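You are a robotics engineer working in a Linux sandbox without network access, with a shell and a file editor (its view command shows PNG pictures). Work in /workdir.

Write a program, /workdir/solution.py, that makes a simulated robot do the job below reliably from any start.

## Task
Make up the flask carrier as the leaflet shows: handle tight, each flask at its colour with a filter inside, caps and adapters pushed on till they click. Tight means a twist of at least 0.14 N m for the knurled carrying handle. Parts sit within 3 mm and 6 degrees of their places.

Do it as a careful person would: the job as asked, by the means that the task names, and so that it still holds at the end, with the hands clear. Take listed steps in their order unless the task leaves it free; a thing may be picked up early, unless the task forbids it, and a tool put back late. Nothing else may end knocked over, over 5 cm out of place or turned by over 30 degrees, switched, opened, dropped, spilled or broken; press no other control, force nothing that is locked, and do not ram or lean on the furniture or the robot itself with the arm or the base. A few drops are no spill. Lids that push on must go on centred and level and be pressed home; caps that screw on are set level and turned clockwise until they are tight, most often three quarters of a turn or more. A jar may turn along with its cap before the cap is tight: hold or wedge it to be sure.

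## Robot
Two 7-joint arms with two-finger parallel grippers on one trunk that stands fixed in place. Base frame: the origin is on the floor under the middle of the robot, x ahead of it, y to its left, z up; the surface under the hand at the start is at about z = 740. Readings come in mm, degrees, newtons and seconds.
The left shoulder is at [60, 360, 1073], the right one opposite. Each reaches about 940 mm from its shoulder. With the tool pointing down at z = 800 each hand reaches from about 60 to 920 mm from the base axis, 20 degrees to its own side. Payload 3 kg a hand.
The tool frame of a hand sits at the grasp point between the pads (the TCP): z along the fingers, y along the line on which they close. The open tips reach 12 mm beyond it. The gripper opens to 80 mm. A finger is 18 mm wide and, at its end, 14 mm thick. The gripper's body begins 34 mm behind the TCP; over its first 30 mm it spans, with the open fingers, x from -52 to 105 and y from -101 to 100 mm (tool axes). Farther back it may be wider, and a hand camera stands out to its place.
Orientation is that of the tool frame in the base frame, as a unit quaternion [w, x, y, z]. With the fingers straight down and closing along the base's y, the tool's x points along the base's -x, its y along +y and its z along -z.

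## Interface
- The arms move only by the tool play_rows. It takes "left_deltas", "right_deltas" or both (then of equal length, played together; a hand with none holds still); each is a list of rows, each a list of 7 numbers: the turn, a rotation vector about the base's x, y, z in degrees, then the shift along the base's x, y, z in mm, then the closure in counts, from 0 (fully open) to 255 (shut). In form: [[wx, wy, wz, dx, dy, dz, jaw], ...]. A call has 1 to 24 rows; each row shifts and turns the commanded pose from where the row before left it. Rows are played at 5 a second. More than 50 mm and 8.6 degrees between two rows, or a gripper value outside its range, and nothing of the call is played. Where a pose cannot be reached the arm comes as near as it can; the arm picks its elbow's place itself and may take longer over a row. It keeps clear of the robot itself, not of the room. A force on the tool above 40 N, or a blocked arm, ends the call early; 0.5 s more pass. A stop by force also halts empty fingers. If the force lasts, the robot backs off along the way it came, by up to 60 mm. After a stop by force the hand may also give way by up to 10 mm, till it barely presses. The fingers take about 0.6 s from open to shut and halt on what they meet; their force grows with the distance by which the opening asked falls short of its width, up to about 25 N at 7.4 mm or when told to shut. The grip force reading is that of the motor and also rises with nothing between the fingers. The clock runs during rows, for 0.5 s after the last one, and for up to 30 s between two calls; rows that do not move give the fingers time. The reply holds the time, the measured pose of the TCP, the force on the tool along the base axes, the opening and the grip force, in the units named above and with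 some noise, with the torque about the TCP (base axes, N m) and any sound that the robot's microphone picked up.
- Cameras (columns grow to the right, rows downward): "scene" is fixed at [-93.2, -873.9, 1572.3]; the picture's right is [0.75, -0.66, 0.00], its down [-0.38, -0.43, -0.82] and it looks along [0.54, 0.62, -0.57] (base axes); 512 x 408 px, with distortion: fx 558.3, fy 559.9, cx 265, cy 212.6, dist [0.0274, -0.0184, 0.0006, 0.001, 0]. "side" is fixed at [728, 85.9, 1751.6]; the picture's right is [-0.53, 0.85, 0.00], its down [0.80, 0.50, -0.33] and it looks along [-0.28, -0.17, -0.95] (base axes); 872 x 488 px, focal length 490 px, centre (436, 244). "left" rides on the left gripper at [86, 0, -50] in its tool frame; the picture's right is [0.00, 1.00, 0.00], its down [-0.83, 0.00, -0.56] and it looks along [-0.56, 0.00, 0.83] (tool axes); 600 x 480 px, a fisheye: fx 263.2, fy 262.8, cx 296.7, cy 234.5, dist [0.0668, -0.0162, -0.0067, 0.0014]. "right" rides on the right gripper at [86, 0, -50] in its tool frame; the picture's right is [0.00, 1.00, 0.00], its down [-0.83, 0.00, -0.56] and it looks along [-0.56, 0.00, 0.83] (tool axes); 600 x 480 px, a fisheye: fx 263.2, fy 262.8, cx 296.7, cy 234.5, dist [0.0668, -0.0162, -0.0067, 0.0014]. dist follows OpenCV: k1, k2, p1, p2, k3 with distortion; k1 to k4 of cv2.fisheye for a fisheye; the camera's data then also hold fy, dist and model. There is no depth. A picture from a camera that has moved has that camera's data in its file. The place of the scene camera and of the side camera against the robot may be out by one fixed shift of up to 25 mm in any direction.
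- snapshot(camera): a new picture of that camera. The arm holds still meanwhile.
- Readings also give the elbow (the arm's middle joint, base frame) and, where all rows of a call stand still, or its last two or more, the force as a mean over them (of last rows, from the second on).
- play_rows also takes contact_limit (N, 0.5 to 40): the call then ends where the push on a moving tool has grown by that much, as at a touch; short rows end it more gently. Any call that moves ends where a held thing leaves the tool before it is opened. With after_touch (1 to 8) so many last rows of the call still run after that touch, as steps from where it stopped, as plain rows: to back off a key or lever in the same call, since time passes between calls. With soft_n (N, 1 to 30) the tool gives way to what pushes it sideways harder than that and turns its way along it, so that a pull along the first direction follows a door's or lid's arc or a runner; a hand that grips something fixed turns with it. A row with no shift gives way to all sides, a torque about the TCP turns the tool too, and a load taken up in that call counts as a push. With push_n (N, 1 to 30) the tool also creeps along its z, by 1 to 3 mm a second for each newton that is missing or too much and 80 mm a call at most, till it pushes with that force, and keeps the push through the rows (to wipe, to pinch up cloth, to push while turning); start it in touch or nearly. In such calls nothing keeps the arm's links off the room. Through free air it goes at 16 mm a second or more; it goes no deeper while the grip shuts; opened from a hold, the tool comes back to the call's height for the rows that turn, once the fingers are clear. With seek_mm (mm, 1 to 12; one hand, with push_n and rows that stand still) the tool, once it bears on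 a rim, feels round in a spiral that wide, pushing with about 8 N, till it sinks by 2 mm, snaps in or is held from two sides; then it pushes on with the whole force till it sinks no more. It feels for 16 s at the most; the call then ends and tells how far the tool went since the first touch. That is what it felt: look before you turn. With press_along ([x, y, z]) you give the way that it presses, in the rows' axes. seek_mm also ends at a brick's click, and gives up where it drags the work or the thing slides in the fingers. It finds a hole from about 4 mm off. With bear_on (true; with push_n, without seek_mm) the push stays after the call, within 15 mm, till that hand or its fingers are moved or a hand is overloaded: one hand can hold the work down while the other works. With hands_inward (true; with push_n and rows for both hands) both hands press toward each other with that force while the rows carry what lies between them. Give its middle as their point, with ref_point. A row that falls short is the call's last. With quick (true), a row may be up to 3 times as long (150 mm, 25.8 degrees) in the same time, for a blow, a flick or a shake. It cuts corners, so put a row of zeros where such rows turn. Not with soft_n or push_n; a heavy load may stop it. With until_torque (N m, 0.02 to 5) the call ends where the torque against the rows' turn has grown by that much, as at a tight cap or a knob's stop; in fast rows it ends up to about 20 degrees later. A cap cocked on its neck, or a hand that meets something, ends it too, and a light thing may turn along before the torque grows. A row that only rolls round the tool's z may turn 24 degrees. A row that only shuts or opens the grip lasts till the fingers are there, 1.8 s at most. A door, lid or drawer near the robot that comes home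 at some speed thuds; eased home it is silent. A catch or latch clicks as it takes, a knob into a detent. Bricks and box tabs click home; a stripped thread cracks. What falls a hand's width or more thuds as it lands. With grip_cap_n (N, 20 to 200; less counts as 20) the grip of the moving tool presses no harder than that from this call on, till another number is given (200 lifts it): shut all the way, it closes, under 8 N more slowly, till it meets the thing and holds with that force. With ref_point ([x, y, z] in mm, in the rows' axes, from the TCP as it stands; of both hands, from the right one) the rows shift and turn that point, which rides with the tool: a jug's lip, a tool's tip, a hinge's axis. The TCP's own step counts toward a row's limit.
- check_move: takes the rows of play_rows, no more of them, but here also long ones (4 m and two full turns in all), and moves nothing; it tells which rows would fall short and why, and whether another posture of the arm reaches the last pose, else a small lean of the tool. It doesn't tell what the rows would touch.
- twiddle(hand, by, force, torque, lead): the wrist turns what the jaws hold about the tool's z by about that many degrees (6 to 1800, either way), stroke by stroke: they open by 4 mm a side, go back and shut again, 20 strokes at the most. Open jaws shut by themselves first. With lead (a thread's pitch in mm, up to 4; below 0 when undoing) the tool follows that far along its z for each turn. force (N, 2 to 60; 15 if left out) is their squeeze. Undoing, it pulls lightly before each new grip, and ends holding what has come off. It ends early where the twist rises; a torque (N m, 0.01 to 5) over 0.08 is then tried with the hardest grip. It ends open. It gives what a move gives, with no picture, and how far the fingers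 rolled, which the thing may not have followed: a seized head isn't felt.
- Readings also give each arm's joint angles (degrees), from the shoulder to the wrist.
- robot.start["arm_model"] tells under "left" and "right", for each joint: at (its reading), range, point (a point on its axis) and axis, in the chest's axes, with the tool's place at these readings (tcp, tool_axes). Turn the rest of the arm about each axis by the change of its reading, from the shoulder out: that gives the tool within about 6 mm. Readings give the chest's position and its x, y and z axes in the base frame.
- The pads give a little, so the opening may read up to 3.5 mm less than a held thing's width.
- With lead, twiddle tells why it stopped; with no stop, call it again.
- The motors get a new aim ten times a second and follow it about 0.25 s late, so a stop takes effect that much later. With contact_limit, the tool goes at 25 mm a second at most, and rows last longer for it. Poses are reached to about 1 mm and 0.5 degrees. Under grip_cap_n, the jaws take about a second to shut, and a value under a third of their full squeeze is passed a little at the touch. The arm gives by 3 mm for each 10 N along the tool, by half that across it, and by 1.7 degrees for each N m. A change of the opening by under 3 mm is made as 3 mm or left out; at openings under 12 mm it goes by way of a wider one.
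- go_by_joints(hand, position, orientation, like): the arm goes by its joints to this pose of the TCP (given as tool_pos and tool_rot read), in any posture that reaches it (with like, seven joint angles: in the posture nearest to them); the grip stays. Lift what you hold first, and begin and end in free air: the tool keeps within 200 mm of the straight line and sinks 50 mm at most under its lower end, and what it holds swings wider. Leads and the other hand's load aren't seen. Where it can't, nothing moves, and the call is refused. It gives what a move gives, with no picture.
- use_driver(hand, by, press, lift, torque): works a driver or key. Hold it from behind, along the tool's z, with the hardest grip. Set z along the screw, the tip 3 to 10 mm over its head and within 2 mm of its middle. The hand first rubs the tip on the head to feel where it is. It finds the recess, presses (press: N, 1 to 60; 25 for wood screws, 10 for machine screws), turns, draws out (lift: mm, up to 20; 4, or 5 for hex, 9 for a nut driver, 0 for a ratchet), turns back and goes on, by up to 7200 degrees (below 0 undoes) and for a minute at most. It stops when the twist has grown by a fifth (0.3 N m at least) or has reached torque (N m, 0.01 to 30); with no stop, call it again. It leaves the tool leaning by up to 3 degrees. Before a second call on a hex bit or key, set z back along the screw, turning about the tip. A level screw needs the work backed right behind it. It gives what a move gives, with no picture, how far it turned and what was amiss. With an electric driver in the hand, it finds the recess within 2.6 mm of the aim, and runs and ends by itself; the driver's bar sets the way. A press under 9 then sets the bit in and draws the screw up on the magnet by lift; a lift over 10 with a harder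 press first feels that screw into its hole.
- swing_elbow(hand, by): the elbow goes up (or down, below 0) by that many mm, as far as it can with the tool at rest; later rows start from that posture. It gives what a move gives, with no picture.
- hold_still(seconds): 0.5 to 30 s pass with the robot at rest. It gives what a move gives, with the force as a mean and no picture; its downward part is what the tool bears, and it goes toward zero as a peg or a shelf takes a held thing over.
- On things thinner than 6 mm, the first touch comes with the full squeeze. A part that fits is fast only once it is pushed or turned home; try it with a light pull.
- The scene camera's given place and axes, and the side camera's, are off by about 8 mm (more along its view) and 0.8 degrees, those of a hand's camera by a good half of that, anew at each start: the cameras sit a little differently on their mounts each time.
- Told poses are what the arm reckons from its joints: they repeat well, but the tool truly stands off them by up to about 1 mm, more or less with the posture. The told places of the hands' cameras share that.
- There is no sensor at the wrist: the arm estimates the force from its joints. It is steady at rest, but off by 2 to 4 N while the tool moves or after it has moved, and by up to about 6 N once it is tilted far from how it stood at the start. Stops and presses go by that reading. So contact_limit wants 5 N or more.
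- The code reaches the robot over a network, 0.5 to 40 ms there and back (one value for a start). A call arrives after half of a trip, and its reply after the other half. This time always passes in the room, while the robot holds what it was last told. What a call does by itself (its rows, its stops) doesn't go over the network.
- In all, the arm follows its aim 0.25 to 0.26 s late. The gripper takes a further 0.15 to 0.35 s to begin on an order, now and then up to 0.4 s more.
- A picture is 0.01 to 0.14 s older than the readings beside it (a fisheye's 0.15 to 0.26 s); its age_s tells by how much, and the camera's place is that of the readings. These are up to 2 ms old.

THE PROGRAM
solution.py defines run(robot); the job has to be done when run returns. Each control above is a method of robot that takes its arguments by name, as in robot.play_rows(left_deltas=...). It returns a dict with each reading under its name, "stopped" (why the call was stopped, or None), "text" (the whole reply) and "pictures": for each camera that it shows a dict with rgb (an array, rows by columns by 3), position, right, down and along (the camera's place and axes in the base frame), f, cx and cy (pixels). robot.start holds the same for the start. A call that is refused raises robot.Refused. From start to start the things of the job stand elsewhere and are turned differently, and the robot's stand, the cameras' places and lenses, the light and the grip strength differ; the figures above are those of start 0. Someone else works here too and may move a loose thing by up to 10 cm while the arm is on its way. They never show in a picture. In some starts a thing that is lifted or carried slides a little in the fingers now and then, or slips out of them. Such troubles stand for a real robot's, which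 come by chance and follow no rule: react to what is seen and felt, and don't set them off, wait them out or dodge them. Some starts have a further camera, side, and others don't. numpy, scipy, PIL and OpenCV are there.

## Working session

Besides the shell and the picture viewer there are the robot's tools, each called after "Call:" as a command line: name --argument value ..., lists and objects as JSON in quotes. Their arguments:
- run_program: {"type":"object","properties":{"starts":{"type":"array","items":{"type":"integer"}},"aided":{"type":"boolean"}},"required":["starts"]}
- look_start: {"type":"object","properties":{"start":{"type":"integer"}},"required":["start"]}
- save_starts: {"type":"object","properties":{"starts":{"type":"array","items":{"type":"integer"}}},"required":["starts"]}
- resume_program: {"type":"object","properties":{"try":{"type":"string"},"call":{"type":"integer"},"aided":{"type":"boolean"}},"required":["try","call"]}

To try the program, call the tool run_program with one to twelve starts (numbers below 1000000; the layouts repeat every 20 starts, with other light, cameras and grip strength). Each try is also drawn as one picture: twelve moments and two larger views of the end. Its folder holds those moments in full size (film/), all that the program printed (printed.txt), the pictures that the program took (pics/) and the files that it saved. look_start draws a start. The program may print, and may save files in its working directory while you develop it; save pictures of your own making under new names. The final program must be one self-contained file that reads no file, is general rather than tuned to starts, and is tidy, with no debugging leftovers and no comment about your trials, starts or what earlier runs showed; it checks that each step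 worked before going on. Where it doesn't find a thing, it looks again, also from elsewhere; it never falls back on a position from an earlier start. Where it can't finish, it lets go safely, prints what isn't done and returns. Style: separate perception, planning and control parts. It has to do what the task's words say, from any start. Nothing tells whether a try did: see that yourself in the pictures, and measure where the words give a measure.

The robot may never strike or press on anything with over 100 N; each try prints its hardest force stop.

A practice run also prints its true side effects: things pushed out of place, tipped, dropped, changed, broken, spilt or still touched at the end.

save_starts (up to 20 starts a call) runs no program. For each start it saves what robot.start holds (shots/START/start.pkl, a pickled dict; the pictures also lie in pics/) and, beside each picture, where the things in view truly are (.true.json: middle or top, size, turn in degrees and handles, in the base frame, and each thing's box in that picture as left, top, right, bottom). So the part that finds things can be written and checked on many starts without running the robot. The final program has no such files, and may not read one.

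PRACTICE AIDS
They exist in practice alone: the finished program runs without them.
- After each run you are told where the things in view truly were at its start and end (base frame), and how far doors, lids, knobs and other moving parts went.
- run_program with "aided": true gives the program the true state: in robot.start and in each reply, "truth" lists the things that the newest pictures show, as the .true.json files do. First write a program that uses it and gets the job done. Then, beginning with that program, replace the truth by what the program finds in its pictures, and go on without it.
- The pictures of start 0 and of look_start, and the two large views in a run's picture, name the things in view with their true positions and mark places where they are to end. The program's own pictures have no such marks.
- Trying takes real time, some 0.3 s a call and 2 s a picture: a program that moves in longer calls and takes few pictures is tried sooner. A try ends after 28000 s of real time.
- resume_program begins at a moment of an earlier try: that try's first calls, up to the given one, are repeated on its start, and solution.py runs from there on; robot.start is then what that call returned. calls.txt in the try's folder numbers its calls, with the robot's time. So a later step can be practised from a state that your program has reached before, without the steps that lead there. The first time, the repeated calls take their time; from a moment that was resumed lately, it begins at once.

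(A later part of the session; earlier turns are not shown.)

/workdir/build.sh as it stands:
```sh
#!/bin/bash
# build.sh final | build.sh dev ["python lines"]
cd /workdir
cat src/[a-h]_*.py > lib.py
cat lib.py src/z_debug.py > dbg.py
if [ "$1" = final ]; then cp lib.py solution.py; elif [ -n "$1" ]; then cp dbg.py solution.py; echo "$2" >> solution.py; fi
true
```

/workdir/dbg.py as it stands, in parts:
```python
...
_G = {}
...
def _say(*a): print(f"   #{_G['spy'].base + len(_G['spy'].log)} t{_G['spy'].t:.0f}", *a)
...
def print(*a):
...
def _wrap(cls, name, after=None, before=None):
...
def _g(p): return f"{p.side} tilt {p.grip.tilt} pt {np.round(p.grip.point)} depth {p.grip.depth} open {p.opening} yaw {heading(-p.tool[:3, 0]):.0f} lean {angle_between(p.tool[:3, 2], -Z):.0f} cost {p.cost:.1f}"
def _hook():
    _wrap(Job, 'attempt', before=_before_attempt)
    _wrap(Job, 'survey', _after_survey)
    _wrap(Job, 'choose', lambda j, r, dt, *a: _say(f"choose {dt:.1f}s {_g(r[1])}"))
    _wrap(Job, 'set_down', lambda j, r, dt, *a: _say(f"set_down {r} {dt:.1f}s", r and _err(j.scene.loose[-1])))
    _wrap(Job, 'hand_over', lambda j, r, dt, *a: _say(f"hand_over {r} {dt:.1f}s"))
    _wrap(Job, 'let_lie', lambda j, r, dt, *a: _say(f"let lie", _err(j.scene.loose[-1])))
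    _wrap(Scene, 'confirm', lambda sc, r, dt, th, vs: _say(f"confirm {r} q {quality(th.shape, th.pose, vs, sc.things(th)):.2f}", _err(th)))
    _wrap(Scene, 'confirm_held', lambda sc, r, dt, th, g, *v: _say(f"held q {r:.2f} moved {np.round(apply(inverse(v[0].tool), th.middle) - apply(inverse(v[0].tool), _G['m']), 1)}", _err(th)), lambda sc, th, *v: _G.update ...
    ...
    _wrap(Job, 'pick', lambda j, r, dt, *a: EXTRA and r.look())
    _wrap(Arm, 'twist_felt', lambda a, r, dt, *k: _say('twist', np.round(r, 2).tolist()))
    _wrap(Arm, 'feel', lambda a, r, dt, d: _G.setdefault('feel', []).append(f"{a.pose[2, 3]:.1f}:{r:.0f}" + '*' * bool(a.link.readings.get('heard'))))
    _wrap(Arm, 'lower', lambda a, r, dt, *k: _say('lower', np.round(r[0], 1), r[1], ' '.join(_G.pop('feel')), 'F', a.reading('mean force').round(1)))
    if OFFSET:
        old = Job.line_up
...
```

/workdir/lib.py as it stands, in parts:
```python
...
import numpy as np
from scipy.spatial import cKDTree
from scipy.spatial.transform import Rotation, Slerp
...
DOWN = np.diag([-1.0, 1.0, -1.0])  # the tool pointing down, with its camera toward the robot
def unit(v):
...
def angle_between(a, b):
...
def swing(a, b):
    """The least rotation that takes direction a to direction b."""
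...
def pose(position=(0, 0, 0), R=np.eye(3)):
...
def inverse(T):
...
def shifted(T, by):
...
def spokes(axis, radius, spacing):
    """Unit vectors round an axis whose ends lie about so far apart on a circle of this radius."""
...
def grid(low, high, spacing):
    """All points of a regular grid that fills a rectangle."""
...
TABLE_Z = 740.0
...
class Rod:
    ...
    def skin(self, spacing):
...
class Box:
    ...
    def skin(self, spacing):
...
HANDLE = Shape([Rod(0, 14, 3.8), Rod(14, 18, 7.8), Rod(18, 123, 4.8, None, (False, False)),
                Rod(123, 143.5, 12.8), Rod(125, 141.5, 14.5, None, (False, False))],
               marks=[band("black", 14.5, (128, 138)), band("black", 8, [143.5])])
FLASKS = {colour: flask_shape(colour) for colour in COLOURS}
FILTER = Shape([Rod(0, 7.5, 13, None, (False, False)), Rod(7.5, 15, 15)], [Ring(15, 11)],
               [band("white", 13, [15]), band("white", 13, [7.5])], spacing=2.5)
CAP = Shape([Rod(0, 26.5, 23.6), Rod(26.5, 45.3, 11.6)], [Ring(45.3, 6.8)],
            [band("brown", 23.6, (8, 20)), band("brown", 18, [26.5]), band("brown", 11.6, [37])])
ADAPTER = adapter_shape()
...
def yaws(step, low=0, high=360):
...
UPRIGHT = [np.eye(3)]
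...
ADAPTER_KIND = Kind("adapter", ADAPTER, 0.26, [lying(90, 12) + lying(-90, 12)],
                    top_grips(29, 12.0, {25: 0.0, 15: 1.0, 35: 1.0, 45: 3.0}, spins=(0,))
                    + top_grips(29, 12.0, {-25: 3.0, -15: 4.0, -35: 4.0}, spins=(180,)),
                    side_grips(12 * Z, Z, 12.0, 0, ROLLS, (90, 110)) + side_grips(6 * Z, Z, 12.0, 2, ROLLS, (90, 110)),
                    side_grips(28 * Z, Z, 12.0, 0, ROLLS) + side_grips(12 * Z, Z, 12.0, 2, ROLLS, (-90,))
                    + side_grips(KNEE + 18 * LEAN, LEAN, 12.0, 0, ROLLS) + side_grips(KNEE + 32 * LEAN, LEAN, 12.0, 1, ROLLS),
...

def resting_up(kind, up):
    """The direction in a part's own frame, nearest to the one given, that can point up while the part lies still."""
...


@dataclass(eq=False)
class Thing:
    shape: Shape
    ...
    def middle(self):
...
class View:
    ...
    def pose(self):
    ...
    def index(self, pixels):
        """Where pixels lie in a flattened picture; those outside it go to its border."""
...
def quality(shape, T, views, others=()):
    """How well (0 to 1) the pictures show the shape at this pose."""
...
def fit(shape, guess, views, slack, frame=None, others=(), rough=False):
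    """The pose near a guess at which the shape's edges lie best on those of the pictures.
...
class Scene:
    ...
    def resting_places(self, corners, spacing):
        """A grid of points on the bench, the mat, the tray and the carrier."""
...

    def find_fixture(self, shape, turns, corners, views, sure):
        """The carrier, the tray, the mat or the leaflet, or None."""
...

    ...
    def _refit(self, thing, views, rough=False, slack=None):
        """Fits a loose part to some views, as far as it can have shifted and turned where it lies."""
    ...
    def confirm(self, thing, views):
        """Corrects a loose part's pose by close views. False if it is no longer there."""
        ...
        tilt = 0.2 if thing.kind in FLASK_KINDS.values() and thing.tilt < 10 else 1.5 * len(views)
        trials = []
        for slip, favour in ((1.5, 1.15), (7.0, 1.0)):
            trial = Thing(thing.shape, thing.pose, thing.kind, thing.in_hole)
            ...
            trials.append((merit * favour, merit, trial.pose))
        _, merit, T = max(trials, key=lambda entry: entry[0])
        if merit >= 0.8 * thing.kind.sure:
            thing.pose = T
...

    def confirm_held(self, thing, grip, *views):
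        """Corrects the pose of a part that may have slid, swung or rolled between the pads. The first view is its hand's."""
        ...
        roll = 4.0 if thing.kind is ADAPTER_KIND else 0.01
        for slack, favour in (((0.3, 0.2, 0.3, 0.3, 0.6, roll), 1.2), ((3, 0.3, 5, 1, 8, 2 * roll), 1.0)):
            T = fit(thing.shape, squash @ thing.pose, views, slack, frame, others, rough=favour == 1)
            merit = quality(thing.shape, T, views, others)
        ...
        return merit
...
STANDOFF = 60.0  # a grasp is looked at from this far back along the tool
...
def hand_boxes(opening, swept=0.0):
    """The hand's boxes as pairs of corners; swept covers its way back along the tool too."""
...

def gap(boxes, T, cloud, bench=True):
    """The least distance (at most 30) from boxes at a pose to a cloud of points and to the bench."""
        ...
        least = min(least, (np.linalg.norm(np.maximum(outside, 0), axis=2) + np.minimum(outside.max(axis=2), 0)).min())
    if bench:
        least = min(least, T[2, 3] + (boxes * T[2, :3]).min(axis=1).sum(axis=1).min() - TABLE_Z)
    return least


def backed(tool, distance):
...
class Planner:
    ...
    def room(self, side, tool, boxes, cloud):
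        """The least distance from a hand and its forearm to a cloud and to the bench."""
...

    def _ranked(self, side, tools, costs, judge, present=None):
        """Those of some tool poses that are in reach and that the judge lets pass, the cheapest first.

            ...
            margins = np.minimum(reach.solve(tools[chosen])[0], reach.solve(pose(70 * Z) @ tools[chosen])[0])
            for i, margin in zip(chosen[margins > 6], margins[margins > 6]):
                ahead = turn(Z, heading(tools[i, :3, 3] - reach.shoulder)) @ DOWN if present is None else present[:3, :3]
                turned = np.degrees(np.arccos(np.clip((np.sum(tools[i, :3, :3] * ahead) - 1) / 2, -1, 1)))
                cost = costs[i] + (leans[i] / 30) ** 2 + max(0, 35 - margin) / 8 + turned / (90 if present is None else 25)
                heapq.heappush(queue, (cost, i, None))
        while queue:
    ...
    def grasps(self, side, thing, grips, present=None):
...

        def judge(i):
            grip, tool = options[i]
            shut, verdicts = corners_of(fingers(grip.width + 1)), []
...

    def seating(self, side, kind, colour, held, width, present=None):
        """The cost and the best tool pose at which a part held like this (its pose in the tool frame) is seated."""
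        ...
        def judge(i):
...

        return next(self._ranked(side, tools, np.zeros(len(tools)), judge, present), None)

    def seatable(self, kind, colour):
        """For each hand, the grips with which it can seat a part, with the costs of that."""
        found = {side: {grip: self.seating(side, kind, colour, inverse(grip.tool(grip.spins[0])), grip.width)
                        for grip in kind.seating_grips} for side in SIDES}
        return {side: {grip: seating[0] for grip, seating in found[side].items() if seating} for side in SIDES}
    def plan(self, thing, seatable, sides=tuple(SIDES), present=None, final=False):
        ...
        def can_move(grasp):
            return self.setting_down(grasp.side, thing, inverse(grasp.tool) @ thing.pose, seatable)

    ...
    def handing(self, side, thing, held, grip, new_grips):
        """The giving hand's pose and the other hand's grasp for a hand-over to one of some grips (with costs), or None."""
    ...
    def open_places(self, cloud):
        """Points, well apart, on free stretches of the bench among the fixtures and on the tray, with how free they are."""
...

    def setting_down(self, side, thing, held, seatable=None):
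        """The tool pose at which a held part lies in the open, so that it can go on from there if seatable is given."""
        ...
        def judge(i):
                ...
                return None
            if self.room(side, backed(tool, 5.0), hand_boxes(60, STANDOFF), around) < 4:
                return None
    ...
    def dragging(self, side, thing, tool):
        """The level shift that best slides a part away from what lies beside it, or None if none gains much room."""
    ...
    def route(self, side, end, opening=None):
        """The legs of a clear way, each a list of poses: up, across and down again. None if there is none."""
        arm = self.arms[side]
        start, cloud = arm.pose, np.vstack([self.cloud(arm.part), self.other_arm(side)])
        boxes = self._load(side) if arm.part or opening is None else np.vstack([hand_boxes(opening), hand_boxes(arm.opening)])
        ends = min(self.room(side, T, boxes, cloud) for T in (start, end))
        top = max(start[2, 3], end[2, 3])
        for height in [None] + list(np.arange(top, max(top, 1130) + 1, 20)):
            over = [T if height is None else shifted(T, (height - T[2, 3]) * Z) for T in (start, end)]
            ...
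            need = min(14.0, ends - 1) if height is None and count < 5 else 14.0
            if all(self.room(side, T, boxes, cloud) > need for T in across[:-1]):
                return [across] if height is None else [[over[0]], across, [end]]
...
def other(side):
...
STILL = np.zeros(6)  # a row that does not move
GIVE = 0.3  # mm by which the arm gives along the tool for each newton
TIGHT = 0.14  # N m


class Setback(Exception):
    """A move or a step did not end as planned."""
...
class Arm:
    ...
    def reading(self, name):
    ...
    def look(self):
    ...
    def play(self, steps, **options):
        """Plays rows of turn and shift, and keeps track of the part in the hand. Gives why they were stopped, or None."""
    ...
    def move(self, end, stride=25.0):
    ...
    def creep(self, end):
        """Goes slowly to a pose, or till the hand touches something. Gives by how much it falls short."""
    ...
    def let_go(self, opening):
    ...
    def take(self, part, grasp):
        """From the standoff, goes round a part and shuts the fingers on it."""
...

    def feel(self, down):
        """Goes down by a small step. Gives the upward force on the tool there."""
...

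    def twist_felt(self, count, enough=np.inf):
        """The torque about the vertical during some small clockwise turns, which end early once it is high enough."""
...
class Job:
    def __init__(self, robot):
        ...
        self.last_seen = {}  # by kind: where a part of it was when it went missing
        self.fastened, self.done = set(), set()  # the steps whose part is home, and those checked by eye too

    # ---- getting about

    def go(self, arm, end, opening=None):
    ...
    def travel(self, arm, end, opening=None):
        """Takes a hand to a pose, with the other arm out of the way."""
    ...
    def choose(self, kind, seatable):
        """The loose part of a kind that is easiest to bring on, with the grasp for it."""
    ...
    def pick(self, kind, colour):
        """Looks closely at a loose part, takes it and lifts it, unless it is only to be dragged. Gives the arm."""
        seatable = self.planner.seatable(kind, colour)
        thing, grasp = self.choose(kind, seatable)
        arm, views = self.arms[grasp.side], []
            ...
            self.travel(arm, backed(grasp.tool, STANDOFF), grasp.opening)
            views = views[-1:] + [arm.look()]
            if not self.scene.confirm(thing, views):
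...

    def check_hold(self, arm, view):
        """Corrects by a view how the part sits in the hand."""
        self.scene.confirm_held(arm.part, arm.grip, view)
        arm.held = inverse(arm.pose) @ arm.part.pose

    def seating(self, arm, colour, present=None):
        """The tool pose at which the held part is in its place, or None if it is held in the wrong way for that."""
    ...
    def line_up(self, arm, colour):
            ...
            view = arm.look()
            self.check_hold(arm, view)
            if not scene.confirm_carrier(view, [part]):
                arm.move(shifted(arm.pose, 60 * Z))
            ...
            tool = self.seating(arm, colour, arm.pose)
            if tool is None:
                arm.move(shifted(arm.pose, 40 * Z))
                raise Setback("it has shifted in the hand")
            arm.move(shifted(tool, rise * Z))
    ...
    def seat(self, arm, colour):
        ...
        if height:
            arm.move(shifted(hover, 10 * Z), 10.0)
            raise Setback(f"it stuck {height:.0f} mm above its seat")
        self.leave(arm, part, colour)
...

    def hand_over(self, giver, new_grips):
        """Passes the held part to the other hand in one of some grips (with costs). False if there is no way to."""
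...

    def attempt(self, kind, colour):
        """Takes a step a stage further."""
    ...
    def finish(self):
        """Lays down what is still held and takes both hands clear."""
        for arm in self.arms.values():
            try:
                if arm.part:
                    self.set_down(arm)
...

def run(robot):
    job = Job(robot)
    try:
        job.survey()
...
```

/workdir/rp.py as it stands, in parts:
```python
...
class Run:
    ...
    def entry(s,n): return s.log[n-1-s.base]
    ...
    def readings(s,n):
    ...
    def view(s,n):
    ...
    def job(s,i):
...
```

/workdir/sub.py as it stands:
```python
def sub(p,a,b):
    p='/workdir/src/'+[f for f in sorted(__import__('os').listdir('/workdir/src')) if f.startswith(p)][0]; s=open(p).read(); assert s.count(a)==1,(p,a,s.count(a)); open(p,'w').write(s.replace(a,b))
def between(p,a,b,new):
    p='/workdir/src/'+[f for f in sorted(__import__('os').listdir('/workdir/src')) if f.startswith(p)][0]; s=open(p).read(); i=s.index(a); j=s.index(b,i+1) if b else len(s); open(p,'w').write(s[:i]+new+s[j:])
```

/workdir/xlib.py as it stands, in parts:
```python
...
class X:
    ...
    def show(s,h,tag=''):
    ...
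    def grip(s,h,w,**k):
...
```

```bash
cd /workdir && cp -r src src_bak_1030 && cat > e2.py <<'E'
from sub import *
# ---- resting poses
between('b_','def resting_up(kind, up):','@dataclass(eq=False)\nclass Thing','''def resting_up(shape, up):
    """The direction in a shape's own frame that points up once it has toppled, from one given, onto a level surface."""
    arms, nudges = shape.skin.mean(axis=0) - shape.skin, grid([-1] * 3, [1] * 3, 1.0)
    for step in [0.08] * 25 + [0.02] * 5:
        ups = unit(up + step * nudges)
        up = ups[np.argmin((arms @ ups.T).max(axis=0) + 2 * np.linalg.norm(ups - up, axis=1))]
    return up


def resting_on(shape, R, place):
    """The pose at which a shape, turned as given, lies on a level surface with its middle over a place on it."""
    return pose(place - (R @ shape.middle) * (1, 1, 0) - (shape.skin @ R[2]).min() * Z, R)


''')
sub('d_','''    def find_fixture(self''','''    def settled(self, thing):
        """The pose that a part takes when it comes to rest on the surface beneath its middle."""
        R = thing.pose[:3, :3]
        R = swing(R @ resting_up(thing.shape, R[2]), Z) @ R
        return resting_on(thing.shape, R, self.resting_places([thing.middle[:2]] * 2, 1.0)[0])

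    def find_fixture(self''')
between('d_','        trials = []\n        for slip, favour in ((1.5','        _, merit, T = max(trials, key=lambda entry: entry[0])\n        if merit >= 0.8','''        guesses, trials = [(thing.pose, 1.5, 1.15), (thing.pose, 7.0, 1.0)], []
        if thing.tilt > 10:
            guesses.append((self.settled(thing), 3.0, 1.15))
        for guess, slip, favour in guesses:
            trial = Thing(thing.shape, guess, thing.kind, thing.in_hole)
            self.loose[self.loose.index(thing)] = trial
            merit = self._refit(trial, views, slip > 2, (slip, slip, 0.8 * len(views), tilt, tilt, spin))
            self.loose[self.loose.index(trial)] = thing
            trials.append((merit * favour, merit, trial.pose))
''')
sub('d_','''        for slack, favour in (((0.3, 0.2, 0.3, 0.3, 0.6, roll), 1.2), ((3, 0.3, 5, 1, 8, 2 * roll), 1.0)):
            T = fit(thing.shape, squash @ thing.pose, views, slack, frame, others, rough=favour == 1)''','''        for slack, favour in (((0.3, 0.2, 0.3, 0.3, 0.6, roll), 1.2), ((3, 0.3, 5, 1, 8, 2 * roll), 1.0),
                              ((6, 0.3, 9, 1, 16, 3 * roll), 0.9)):
            T = fit(thing.shape, squash @ thing.pose, views, slack, frame, others, rough=favour <= 1)''')
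# ---- planner
sub('e_','''            for i, margin in zip(chosen[margins > 6], margins[margins > 6]):''','''            for i, margin in zip(chosen[margins > least], margins[margins > least]):''')
sub('e_','''    def _ranked(self, side, tools, costs, judge, present=None):
        """Those of some tool poses that are in reach and that the judge lets pass, the cheapest first.''','''    def _ranked(self, side, tools, costs, judge, present=None, least=6.0):
        """Those of some tool poses that are in reach by the least margin and that the judge lets pass, the cheapest first.''')
sub('e_','''                cost = costs[i] + (leans[i] / 30) ** 2 + max(0, 35 - margin) / 8 + turned / (90 if present is None else 25)
''','''                cost = costs[i] + (leans[i] / 30) ** 2 + max(0, 35 - margin) / 8 + max(0, 14 - margin)
                cost += turned / (90 if present is None else 25)
''')
sub('e_','''    def seating(self, side, kind, colour, held, width, present=None):''','''    def seating(self, side, kind, colour, held, width, present=None, least=1.0):''')
sub('e_','''np.zeros(len(tools)), judge, present), None)''','''np.zeros(len(tools)), judge, present, least), None)''')
sub('e_','''inverse(grip.tool(grip.spins[0])), grip.width)
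''','''inverse(grip.tool(grip.spins[0])), grip.width, least=7.0)
''')
sub('e_','''self.setting_down(grasp.side, thing, inverse(grasp.tool) @ thing.pose, seatable)''','''self.setting_down(grasp.side, thing, inverse(grasp.tool) @ thing.pose, grasp.grip, seatable)''')
between('e_','    def setting_down(','        def judge(i):\n            T, tool = options[i]','''    def setting_down(self, side, thing, held, grip, seatable=None, anyhow=False):
        """The tool pose at which a held part lies in the open, so that it can go on from there if seatable is given.

        With anyhow it is stood there just as it hangs, even if it will topple.
        """
        cloud, up, options, costs = self.cloud(thing), -held[2, :3], [], []
        if not anyhow:
            stands = UPRIGHT in thing.kind.rests[:1] and abs(up[2]) > 0.6
            up = np.sign(up[2]) * Z if stands else resting_up(thing.shape, up)
        rest, boxes = swing(up, Z) if up[2] > -0.99 else DOWN, hand_boxes(grip.width + 18)
        for (place, free), R in itertools.product(zip(*self.open_places(cloud)), yaws(45)):
            T = resting_on(thing.shape, R @ rest, place)
            drop = 1 + max(0.0, place[2] - lowest_point(boxes, T @ inverse(held)))
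            if drop < 12:
                options.append((T, shifted(T @ inverse(held), drop * Z)))
                costs.append((80 - free) / 10 + np.linalg.norm(place - thing.middle) / 200 + drop)

''')
sub('e_','''            stands = UPRIGHT in thing.kind.rests[:1] and abs(up[2]) > 0.6''','''            stands = thing.kind.rests[0] is UPRIGHT and abs(up[2]) > 0.6''')
sub('e_','''            if self.room(side, backed(tool, 5.0), hand_boxes(60, STANDOFF), around) < 4:''','''            if self.room(side, backed(tool, 5.0), hand_boxes(grip.width + 18, STANDOFF), around) < 4:''')
sub('e_','''def gap(boxes, T, cloud, bench=True):''','''def lowest_point(boxes, T):
    return T[2, 3] + (boxes * T[2, :3]).min(axis=1).sum(axis=1).min()


def gap(boxes, T, cloud, bench=True):''')
sub('e_','''    if bench:
        least = min(least, T[2, 3] + (boxes * T[2, :3]).min(axis=1).sum(axis=1).min() - TABLE_Z)
    return least
''','''    return min(least, lowest_point(boxes, T) - TABLE_Z) if bench else least
''')
sub('e_','''        """The legs of a clear way, each a list of poses: up, across and down again. None if there is none."""''','''        """The legs of a clear way, each a list of poses: up, across and down again. None if there is none.

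        A long way passes over the height of all loose things, since they may have been moved.
        """''')
sub('e_','''        top = max(start[2, 3], end[2, 3])
''','''        top, far = max(start[2, 3], end[2, 3]), np.linalg.norm((end - start)[:2, 3]) > 100
        floor = max((thing.skin[:, 2].max() for thing in self.scene.loose), default=TABLE_Z) if far else TABLE_Z
''')
sub('e_','''            if all(self.room(side, T, boxes, cloud) > need for T in across[:-1]):''','''            if all(min(lowest_point(boxes, T) - floor, self.room(side, T, boxes, cloud)) > need for T in across[:-1]):''')
# ---- control: pecking
sub('f_','''TIGHT = 0.14  # N m
''','''TIGHT = 0.14  # N m
PROBES = np.diff(np.vstack([0 * X] + [radius * spokes(Z, radius, 1.6) for radius in (1.5, 3.0, 4.5)]), axis=0)
''')
between('f_','    def feel(self, down):','    def twist_felt','''    def feel(self, *shifts):
        """Goes by some small shifts. Gives the upward force on the tool there."""
        self.play([np.array([0, 0, 0, *shift]) for shift in shifts] + [STILL, STILL])
        return self.reading("mean force")[2]

    def lower(self, depth, entry, lowest, force):
        """Feeds the held part step by step toward its seat, which lies so deep below.

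        It ends where the part is as low as asked or bears with the force asked. Where the part fails to enter, it is
        lifted and tried at spots ever farther round. Gives the height over the seat, and whether the part clicked
        there. The load is taken off again.
        """
        seat, clicked, probes = self.pose[2, 3] - depth, False, list(PROBES)
        unloaded, load = self.feel(-1.5 * Z), 0.0
        for _ in range(60 + len(probes)):
            height = self.pose[2, 3] - seat
            entering = height > entry - 4
            bears = load > min(force, 8.0 if entering else 14.0 if clicked else force)
            if height < lowest + 0.4 or (bears and not (entering and probes)):
                break
            if bears:
                lift = GIVE * load + 2
                load = self.feel(lift * Z, 0 * Z, probes.pop(0), 0 * Z, -lift / 2 * Z, -lift / 2 * Z) - unloaded
            else:
                step = 1.2 if load > 7 or height < max(lowest, 0) + 4 else 2.0 if entering or load > 4 else 3.5
                load = self.feel(-min(step, height - lowest) * Z) - unloaded
            clicked |= "snap" in self.link.readings.get("heard", "") and self.pose[2, 3] - seat < 8
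        if load > 3:
            self.feel(GIVE * (load - 2) * Z)
        return height, clicked

''')
# ---- job
sub('g_','''            views = views[-1:] + [arm.look()]''','''            views = views[:1] + [arm.look()]''')
sub('g_','''        self.fastened, self.done = set(), set()  # the steps whose part is home, and those checked by eye too
''','''        self.fastened, self.done = set(), set()  # the steps whose part is home, and those checked by eye too
        self.doubts = 0  # how often the part in the hand has turned out to sit otherwise than thought
''')
sub('g_','''    def check_hold(self, arm, view):
        """Corrects by a view how the part sits in the hand."""
        self.scene.confirm_held(arm.part, arm.grip, view)
        arm.held = inverse(arm.pose) @ arm.part.pose
''','''    def check_hold(self, arm, *views):
        """Corrects how the part sits in a hand by that hand's view, and maybe the other's. Gives by how much."""
        before = arm.part.skin
        self.scene.confirm_held(arm.part, arm.grip, *views)
        arm.held = inverse(arm.pose) @ arm.part.pose
        return np.linalg.norm(arm.part.skin - before, axis=1).max()
''')
between('g_','            self.check_hold(arm, view)\n            if not scene.confirm_carrier','            if not scene.confirm_carrier','''            unsure = self.check_hold(arm, view) > 4 and part.kind is ADAPTER_KIND and arm.grip.tilt < 0  # its flange hides its tip
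''')
sub('g_','''            if tool is None:
                arm.move(shifted(arm.pose, 40 * Z))
''','''            if tool is None or unsure:
                self.doubts += 1
                arm.move(shifted(arm.pose, 40 * Z))
''')
sub('g_','''            arm.move(shifted(hover, 10 * Z), 10.0)
''','''            self.doubts += 1
            arm.move(shifted(arm.pose, (hover[2, 3] + 10 - arm.pose[2, 3]) * Z), 10.0)
''')
between('g_','    def hand_over(self','    def attempt(self','''    def show(self, giver, grips):
        """Holds the part out to the other hand, which comes close as if to take it in one of some grips (with costs).

        Both hands look at it. Gives the other hand's grasp, or None if there is no way to meet.
        """
        part, taker = giver.part, self.arms[other(giver.side)]
        meeting = self.planner.handing(giver.side, part, giver.held, giver.grip, grips)
        if meeting is None:
            return None
        giving, grasp = meeting
        on_part = inverse(giving @ giver.held) @ grasp.tool
        self.travel(giver, giving)
        self.go(taker, backed(grasp.tool, STANDOFF + 50), grasp.opening)
        for back in (STANDOFF + 30, STANDOFF):
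            taker.move(backed(part.pose @ on_part, back))
            self.check_hold(giver, giver.look(), taker.look())
        grasp.tool = part.pose @ on_part
        return grasp

    def hand_over(self, giver, grips):
        """Passes the held part to the other hand in one of some grips (with costs). False if there is no way to."""
        grasp, taker = self.show(giver, grips), self.arms[other(giver.side)]
        if grasp is None:
            return False
        try:
            taker.take(giver.part, grasp)
        except Setback:
            taker.move(backed(taker.pose, 50))
            raise
        giver.let_go(giver.grip.width + 30)
        giver.move(backed(giver.pose, STANDOFF))
        self.check_hold(taker, taker.look(), giver.look())
        giver.move(backed(giver.pose, 50))
        return True

    def set_down(self, arm, seatable=None, anyhow=False):
        """Lays the held part down in the open; if seatable is given, so that it can go on. False if there is no way to."""
        tool = self.planner.setting_down(arm.side, arm.part, arm.held, arm.grip, seatable, anyhow)
        if tool is None:
            return False
        self.travel(arm, shifted(tool, 30 * Z))
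        arm.creep(tool)
        self.let_lie(arm, 18.0)
        return True

    def put_aside(self, arm):
        """Frees the hands of the held part, in the gentlest way that there is."""
        if self.set_down(arm):
            return
        if self.hand_over(arm, dict.fromkeys(arm.part.kind.passing_grips, 0.0)):
            arm = self.arms[other(arm.side)]
        if not (self.set_down(arm) or self.set_down(arm, anyhow=True)):
            raise Setback("no way to lay it down was found")

    def let_lie(self, arm, play):
        """Lets go of the held part where it is."""
        part = arm.part
        arm.let_go(arm.grip.width + play)
        part.pose = self.scene.settled(part)
        self.scene.loose.append(part)
        arm.move(backed(arm.pose, STANDOFF))

    def bring_on(self, arm, colour):
        """Seats the held part if its grip allows that, and else prepares a better grip."""
        kind = arm.part.kind
        if arm.grip in kind.dragging_grips:
            shift = self.planner.dragging(arm.side, arm.part, arm.pose)
            if shift is not None:
                arm.move(shifted(arm.pose, shift), 6.0)
            self.let_lie(arm, 7.0)
        elif self.doubts > 2:
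            self.put_aside(arm)
        elif self.seating(arm, colour) is not None:
            if self.doubts and self.show(arm, dict.fromkeys(kind.passing_grips, 0.0)):
                helper = self.arms[other(arm.side)]
                helper.move(backed(helper.pose, 50))
            self.seat(arm, colour)
        else:
            self.check_hold(arm, arm.look())
            seatable = self.planner.seatable(kind, colour)
            if not (self.hand_over(arm, seatable[other(arm.side)]) or self.set_down(arm, seatable)
                    or self.hand_over(arm, dict.fromkeys(kind.passing_grips, 0.0))):
                self.put_aside(arm)

''')
sub('g_','''        seatable = self.planner.seatable(kind, colour)
        thing, grasp = self.choose(kind, seatable)''','''        self.doubts, seatable = 0, self.planner.seatable(kind, colour)
        thing, grasp = self.choose(kind, seatable)''')
between('g_','        for arm in self.arms.values():\n            try:\n                if arm.part:','\n\ndef run(','''        for action, arm in itertools.product((self.put_aside, self.park), self.arms.values()):
            try:
                if arm.part or action == self.park:
                    action(arm)
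            except Setback as setback:
                print(f"While taking the {arm.side} hand clear: {setback}")
''')
sub('z_','''_wrap(Job, 'set_down', lambda j, r, dt, *a: _say''','''_wrap(Job, 'show', lambda j, r, dt, *a: _say(f"show {r and _g(r)}"))
    _wrap(Job, 'set_down', lambda j, r, dt, *a, **k: _say''')
sub('z_','''lambda a, r, dt, d: _G.setdefault('feel', []).append(f"{a.pose[2, 3]:.1f}:{r:.0f}" + ''','''lambda a, r, dt, *d: _G.setdefault('feel', []).append('P' * (len(d) > 1) + f"{a.pose[2, 3]:.1f}:{r:.0f}" + ''')
E
python3 e2.py && ./build.sh && cat > t18.py <<'E'
from rp import *
import time
for name,sh,ups in (('adapter',ADAPTER,[X,-X,unit(X+.3*Z),unit(Z+.4*Y),unit(Z-.4*Y+.01*X)]),('handle',HANDLE,[X,unit(X+Y+.2*Z),Z]),('cap',CAP,[X,unit(Z+.2*X),unit(X+.3*Z),-Z]),('filter',FILTER,[X,unit(Z+.5*X),-Z]),('flask',FLASKS['red'],[X,unit(Z+.2*X),unit(Z+.6*X)])):
    t=time.time()
    print(name,[ (np.round(resting_up(sh,u),2).tolist()) for u in ups],time.time()-t)
print(len(PROBES),np.cumsum(PROBES,0)[:10])
R=Run('016')
j=R.job(16); th=j.scene.loose[-1]; print(th.middle); j.scene.confirm(th,[R.view(916),R.view(918)]); print(th.middle,th.tilt,quality(ADAPTER,th.pose,[R.view(916),R.view(918)]))
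j=R.job(15); th=j.scene.loose[-1]; print(th.middle); j.scene.confirm(th,[R.view(895),R.view(897)]); print(th.middle,th.tilt,quality(ADAPTER,th.pose,[R.view(895),R.view(897)]))
E
python3 t18.py
```

```text
adapter [[0.99, 0.11, 0.0], [-0.99, 0.11, 0.0], [0.98, -0.14, 0.11], [0.0, 0.92, -0.39], [0.01, -0.9, 0.43]] 0.013061761856079102
handle [[0.99, 0.13, 0.06], [0.71, 0.71, 0.06], [-0.75, -0.66, 0.06]] 0.012302875518798828
cap [[1.0, 0.0, 0.0], [0.0, 0.0, 1.0], [1.0, 0.0, 0.0], [0.0, 0.0, -1.0]] 0.013762474060058594
filter [[1.0, 0.0, 0.0], [0.0, 0.0, 1.0], [0.0, 0.0, -1.0]] 0.00677943229675293
flask [[1.0, 0.0, 0.0], [0.0, 0.0, 1.0], [1.0, 0.0, 0.0]] 0.0207211971282959
38 [[-0.6  1.4  0. ]
 [-1.4  0.6  0. ]
 [-1.4 -0.6  0. ]
 [-0.6 -1.4  0. ]
 [ 0.6 -1.4  0. ]
 [ 1.4 -0.6  0. ]
 [ 1.4  0.6  0. ]
 [ 0.6  1.4  0. ]
 [-0.8  2.9  0. ]
 [-2.1  2.1  0. ]]
[ 540.6 -308.2  763.7]
[ 541.4 -307.1  754.5] 90.85758713551473 0.5208229376086164
[ 727.4 -185.   751.2]
[ 726.7 -187.6  750.3] 91.88192956646776 0.40714289849239654
```

```bash
cd /workdir && cat > e2.py <<'E'
from sub import *
between('b_','def resting_up(shape, up):','def resting_on','''def resting_up(shape, up):
    """The direction in a shape's own frame that points up once it has toppled, from one given, onto a level surface."""
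    faces, centre = ConvexHull(shape.skin).equations, shape.skin.mean(axis=0)
    ups, heights = -faces[:, :3], -faces @ (*centre, 1)
    feet = centre - heights[:, None] * ups
    stable = (faces[:, 3] - feet @ ups.T).max(axis=1) < 0.01
    return ups[np.argmin(np.where(stable, angle_between(ups, up) + heights, np.inf))]


''')
sub('a_','from scipy.spatial import cKDTree','from scipy.spatial import ConvexHull, cKDTree')
E
python3 e2.py && ./build.sh && python3 t18.py
```

```text
adapter [[0.99, 0.11, 0.0], [-0.99, 0.11, 0.0], [0.99, 0.11, 0.0], [-0.99, 0.11, 0.0], [-0.0, -0.9, 0.43]] 0.0043487548828125
handle [[1.0, -0.0, 0.06], [0.81, 0.59, 0.06], [-0.0, -0.0, 1.0]] 0.002493619918823242
cap [[1.0, -0.05, 0.0], [-0.0, -0.0, 1.0], [1.0, -0.05, 0.0], [-0.0, -0.0, -1.0]] 0.004203319549560547
filter [[1.0, -0.06, -0.0], [-0.0, -0.0, 1.0], [0.0, 0.0, -1.0]] 0.002028942108154297
flask [[1.0, 0.0, 0.0], [-0.0, -0.0, 1.0], [1.0, 0.0, 0.0]] 0.004433155059814453
38 [[-0.6  1.4  0. ]
 [-1.4  0.6  0. ]
 [-1.4 -0.6  0. ]
 [-0.6 -1.4  0. ]
 [ 0.6 -1.4  0. ]
 [ 1.4 -0.6  0. ]
 [ 1.4  0.6  0. ]
 [ 0.6  1.4  0. ]
 [-0.8  2.9  0. ]
 [-2.1  2.1  0. ]]
[ 540.6 -308.2  763.7]
[ 541.3 -307.1  754.6] 91.02506986818813 0.5258957006128738
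[ 727.4 -185.   751.2]
[ 727.  -187.7  749.6] 90.05032012365871 0.43113420090682003
```

```bash
cd /workdir && ./build.sh dev "EXTRA=False"
```

```text
(no output)
```

Call:
run_program --starts '[1,5,6,7]' --aided true

```text
start 1: the program ran to its end; ended at 1502 s after 735 calls; force stops 0; side effects: fl tube3 is still touched; picture: runs/017_start1/film.png
truly, at the start (base frame, mm): flask carrier middle [542.0, -44.0, 758.0], turned 0.0 degrees; red-taped flask middle [662.0, 168.0, 799.0], turned -93.0 degrees; white filter insert middle [445.0, -319.0, 753.0], turned -90.0 degrees; blue-taped flask middle [596.0, 172.0, 799.0], turned -93.0 degrees; white filter insert middle [445.0, -391.0, 753.0], turned -90.0 degrees; yellow-taped flask middle [657.0, 84.0, 799.0], turned -93.0 degrees; white filter insert middle [681.0, -268.0, 750.0], turned -111.0 degrees; green-taped flask middle [591.0, 88.0, 799.0], turned -93.0 degrees; white filter insert middle [514.0, -326.0, 753.0], turned -173.0 degrees; knurled carrying handle middle [662.0, -355.0, 824.0], turned -90.0 degrees; brown rubber cap middle [458.0, 180.0, 769.0], turned -93.0 degrees; angled steel adapter middle [604.0, -264.0, 751.0], turned 88.0 degrees; brown rubber cap middle [451.0, 113.0, 769.0], turned 77.0 degrees; angled steel adapter middle [529.0, -401.0, 755.0], turned -134.0 degrees; brown rubber cap middle [524.0, 192.0, 769.0], turned 80.0 degrees; angled steel adapter middle [642.0, -313.0, 790.0], turned -90.0 degrees
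truly, at the end (base frame, mm): flask carrier middle [542.0, -44.0, 758.0], turned 0.0 degrees; red-taped flask middle [435.0, -43.0, 801.0], turned -125.0 degrees; white filter insert middle [435.0, -44.0, 854.0], turned -61.0 degrees; blue-taped flask middle [495.0, -43.0, 801.0], turned 115.0 degrees; white filter insert middle [495.0, -43.0, 854.0], turned -74.0 degrees; yellow-taped flask middle [591.0, -45.0, 801.0], turned -79.0 degrees; white filter insert middle [650.0, -44.0, 854.0], turned -102.0 degrees; green-taped flask middle [650.0, -44.0, 801.0], turned -109.0 degrees; knurled carrying handle middle [542.0, -44.0, 834.0], turned -58.0 degrees; brown rubber cap middle [495.0, -43.0, 863.0], turned -139.0 degrees; angled steel adapter middle [610.0, -224.0, 749.0], turned -98.0 degrees; brown rubber cap middle [591.0, -45.0, 863.0], turned 90.0 degrees; angled steel adapter middle [506.0, -438.0, 754.0], turned -127.0 degrees; brown rubber cap middle [435.0, -43.0, 863.0], turned 51.0 degrees; angled steel adapter middle [435.0, -25.0, 911.0], turned 1.0 degrees; brown rubber cap middle [650.0, -44.0, 863.0], turned -108.0 degrees
filter at green: the fingers shut to 0 mm
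adapter at blue: the left arm did not get there: it fell short
adapter at blue: the left arm did not get there: it fell short
adapter at blue: the left arm did not get there: it fell short
adapter at blue: the left arm did not get there: it fell short
adapter at blue: the left arm did not get there: it fell short
adapter at blue: the left arm did not get there: it fell short
adapter at blue: the left arm did not get there: it fell short
adapter at blue: the left arm did not get there: it fell short
adapter at blue: the left arm did not get there: it fell short
adapter at blue: the left arm did not get there: it fell short
Stopping: the adapter at blue could not be put in place
While taking the left hand clear: the left arm did not get there: it fell short
Not done: adapter at blue, adapter at yellow, adapter at green

start 5: the program ran to its end; ended at 347 s after 100 calls; force stops 0; side effects: none; picture: runs/017_start5/film.png
truly, at the start (base frame, mm): flask carrier middle [662.0, 105.0, 758.0], turned 24.0 degrees; red-taped flask middle [754.0, 337.0, 799.0], turned -88.0 degrees; white filter insert middle [545.0, -169.0, 753.0], turned -90.0 degrees; blue-taped flask middle [688.0, 336.0, 799.0], turned -88.0 degrees; white filter insert middle [545.0, -240.0, 753.0], turned -90.0 degrees; yellow-taped flask middle [757.0, 253.0, 799.0], turned -88.0 degrees; white filter insert middle [598.0, -208.0, 753.0], turned 180.0 degrees; green-taped flask middle [691.0, 252.0, 799.0], turned -88.0 degrees; white filter insert middle [677.0, -289.0, 751.0], turned -30.0 degrees; knurled carrying handle middle [798.0, -188.0, 751.0], turned -19.0 degrees; brown rubber cap middle [550.0, 332.0, 769.0], turned -88.0 degrees; angled steel adapter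 middle [680.0, -163.0, 790.0], turned -90.0 degrees; brown rubber cap middle [553.0, 248.0, 769.0], turned -88.0 degrees; angled steel adapter middle [680.0, -247.0, 790.0], turned -90.0 degrees; brown rubber cap middle [618.0, 334.0, 769.0], turned -88.0 degrees; angled steel adapter middle [742.0, -163.0, 790.0], turned -90.0 degrees
truly, at the end (base frame, mm): flask carrier middle [662.0, 105.0, 758.0], turned 24.0 degrees; red-taped flask middle [754.0, 337.0, 799.0], turned -88.0 degrees; white filter insert middle [545.0, -169.0, 753.0], turned -90.0 degrees; blue-taped flask middle [688.0, 336.0, 799.0], turned -88.0 degrees; white filter insert middle [545.0, -240.0, 753.0], turned -90.0 degrees; yellow-taped flask middle [757.0, 253.0, 799.0], turned -88.0 degrees; white filter insert middle [598.0, -208.0, 753.0], turned 180.0 degrees; green-taped flask middle [691.0, 252.0, 799.0], turned -88.0 degrees; white filter insert middle [677.0, -289.0, 751.0], turned -30.0 degrees; knurled carrying handle middle [798.0, -188.0, 751.0], turned -19.0 degrees; brown rubber cap middle [550.0, 332.0, 769.0], turned -88.0 degrees; angled steel adapter middle [680.0, -163.0, 790.0], turned -90.0 degrees; brown rubber cap middle [553.0, 248.0, 769.0], turned -88.0 degrees; angled steel adapter middle [680.0, -247.0, 790.0], turned -90.0 degrees; brown rubber cap middle [618.0, 334.0, 769.0], turned -88.0 degrees; angled steel adapter middle [742.0, -163.0, 790.0], turned -90.0 degrees
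handle: no way to take it was found
handle: no way to take it was found
handle: no way to take it was found
handle: no way to take it was found
handle: no way to take it was found
handle: no way to take it was found
handle: no way to take it was found
handle: no way to take it was found
handle: no way to take it was found
handle: no way to take it was found
handle: no way to take it was found
handle: no way to take it was found
handle: no way to take it was found
handle: no way to take it was found
handle: no way to take it was found
handle: no way to take it was found
Stopping: the handle could not be put in place
Not done: handle, red flask at red, blue flask at blue, yellow flask at yellow, green flask at green, filter at red, filter at blue, filter at yellow, filter at green, cap at red, cap at blue, cap at yellow, cap at green, adapter at red, adapter at blue, adapter at yellow, adapter at green

start 6: the program ran to its end; ended at 1330 s after 791 calls; force stops 0; side effects: none; picture: runs/017_start6/film.png
truly, at the start (base frame, mm): flask carrier middle [545.0, -63.0, 758.0], turned -153.0 degrees; red-taped flask middle [735.0, 203.0, 793.0], turned -160.0 degrees; white filter insert middle [445.0, -319.0, 753.0], turned -90.0 degrees; blue-taped flask middle [585.0, 183.0, 799.0], turned -90.0 degrees; white filter insert middle [445.0, -391.0, 753.0], turned -90.0 degrees; yellow-taped flask middle [651.0, 99.0, 799.0], turned -90.0 degrees; white filter insert middle [590.0, -439.0, 751.0], turned -60.0 degrees; green-taped flask middle [585.0, 99.0, 799.0], turned -90.0 degrees; white filter insert middle [505.0, -391.0, 753.0], turned -90.0 degrees; knurled carrying handle middle [662.0, -355.0, 824.0], turned -90.0 degrees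; brown rubber cap middle [447.0, 183.0, 769.0], turned -90.0 degrees; angled steel adapter middle [555.0, -273.0, 752.0], turned 100.0 degrees; brown rubber cap middle [447.0, 99.0, 769.0], turned -90.0 degrees; angled steel adapter middle [580.0, -397.0, 790.0], turned -90.0 degrees; brown rubber cap middle [515.0, 183.0, 769.0], turned -90.0 degrees; angled steel adapter middle [642.0, -313.0, 790.0], turned -90.0 degrees
truly, at the end (base frame, mm): flask carrier middle [545.0, -63.0, 758.0], turned -153.0 degrees; red-taped flask middle [642.0, -14.0, 801.0], turned -163.0 degrees; white filter insert middle [588.0, -40.0, 854.0], turned -78.0 degrees; blue-taped flask middle [588.0, -40.0, 801.0], turned -66.0 degrees; white filter insert middle [503.0, -85.0, 854.0], turned -93.0 degrees; yellow-taped flask middle [503.0, -86.0, 801.0], turned 162.0 degrees; green-taped flask middle [450.0, -112.0, 801.0], turned -108.0 degrees; white filter insert middle [642.0, -14.0, 854.0], turned -29.0 degrees; knurled carrying handle middle [545.0, -63.0, 834.0], turned -63.0 degrees; brown rubber cap middle [450.0, -112.0, 863.0], turned -123.0 degrees; angled steel adapter middle [512.0, -102.0, 911.0], turned -151.0 degrees; brown rubber cap middle [588.0, -40.0, 863.0], turned -108.0 degrees; angled steel adapter middle [650.0, -29.0, 911.0], turned -152.0 degrees; brown rubber cap middle [503.0, -86.0, 863.0], turned -108.0 degrees; angled steel adapter middle [597.0, -56.0, 911.0], turned -153.0 degrees; brown rubber cap middle [642.0, -14.0, 863.0], turned -93.0 degrees
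green flask at green: the carrier was not where it had been
filter at yellow: the carrier was not where it had been
The carrier is made up.

start 7: the program ran to its end; ended at 1373 s after 821 calls; force stops 0; side effects: none; picture: runs/017_start7/film.png
truly, at the start (base frame, mm): flask carrier middle [544.0, 63.0, 758.0], turned -70.0 degrees; red-taped flask middle [652.0, 342.0, 799.0], turned -90.0 degrees; white filter insert middle [441.0, -168.0, 753.0], turned -94.0 degrees; blue-taped flask middle [586.0, 342.0, 799.0], turned -90.0 degrees; white filter insert middle [436.0, -239.0, 753.0], turned -94.0 degrees; yellow-taped flask middle [652.0, 258.0, 799.0], turned -90.0 degrees; white filter insert middle [501.0, -172.0, 753.0], turned -94.0 degrees; green-taped flask middle [586.0, 258.0, 799.0], turned -90.0 degrees; white filter insert middle [498.0, -272.0, 753.0], turned 56.0 degrees; knurled carrying handle middle [655.0, -218.0, 824.0], turned -94.0 degrees; brown rubber cap middle [448.0, 342.0, 769.0], turned -90.0 degrees; angled steel adapter middle [576.0, -171.0, 790.0], turned -94.0 degrees; brown rubber cap middle [399.0, 234.0, 767.0], turned -153.0 degrees; angled steel adapter middle [571.0, -255.0, 790.0], turned -94.0 degrees; brown rubber cap middle [516.0, 342.0, 769.0], turned -90.0 degrees; angled steel adapter middle [681.0, -154.0, 749.0], turned 54.0 degrees
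truly, at the end (base frame, mm): flask carrier middle [544.0, 63.0, 758.0], turned -70.0 degrees; red-taped flask middle [506.0, 164.0, 801.0], turned -111.0 degrees; white filter insert middle [506.0, 165.0, 854.0], turned -53.0 degrees; blue-taped flask middle [527.0, 108.0, 801.0], turned -143.0 degrees; white filter insert middle [528.0, 108.0, 854.0], turned -72.0 degrees; yellow-taped flask middle [561.0, 19.0, 801.0], turned -163.0 degrees; white filter insert middle [582.0, -39.0, 854.0], turned -104.0 degrees; green-taped flask middle [582.0, -39.0, 801.0], turned -118.0 degrees; white filter insert middle [561.0, 19.0, 854.0], turned 113.0 degrees; knurled carrying handle middle [544.0, 63.0, 834.0], turned -70.0 degrees; brown rubber cap middle [527.0, 108.0, 863.0], turned -116.0 degrees; angled steel adapter middle [544.0, 114.0, 911.0], turned -72.0 degrees; brown rubber cap middle [582.0, -39.0, 863.0], turned -163.0 degrees; angled steel adapter middle [523.0, 171.0, 911.0], turned -69.0 degrees; brown rubber cap middle [506.0, 164.0, 863.0], turned -115.0 degrees; angled steel adapter middle [446.0, -203.0, 755.0], turned 87.0 degrees
yellow flask at yellow: the part slipped out of the hand
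filter at red: the fingers shut to 0 mm
filter at green: no way to take it was found
cap at red: the fingers shut to 17 mm
cap at blue: the fingers shut to 17 mm
cap at green: the fingers shut to 17 mm
adapter at yellow: it is turned by 5 degrees
adapter at green: no way to take it was found
adapter at green: no way to take it was found
adapter at green: no way to take it was found
adapter at green: no way to take it was found
adapter at green: it lies otherwise than it seemed to
adapter at green: no way to take it was found
adapter at green: the right arm did not get there: it fell short
adapter at green: the right arm did not get there: it fell short
adapter at green: the right arm did not get there: it fell short
adapter at green: the right arm did not get there: it fell short
adapter at green: the right arm did not get there: it fell short
adapter at green: the right arm did not get there: it fell short
adapter at green: the right arm did not get there: it fell short
adapter at green: the right arm did not get there: it fell short
Stopping: the adapter at green could not be put in place
While taking the right hand clear: the right arm did not get there: it fell short
Not done: adapter at green
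```

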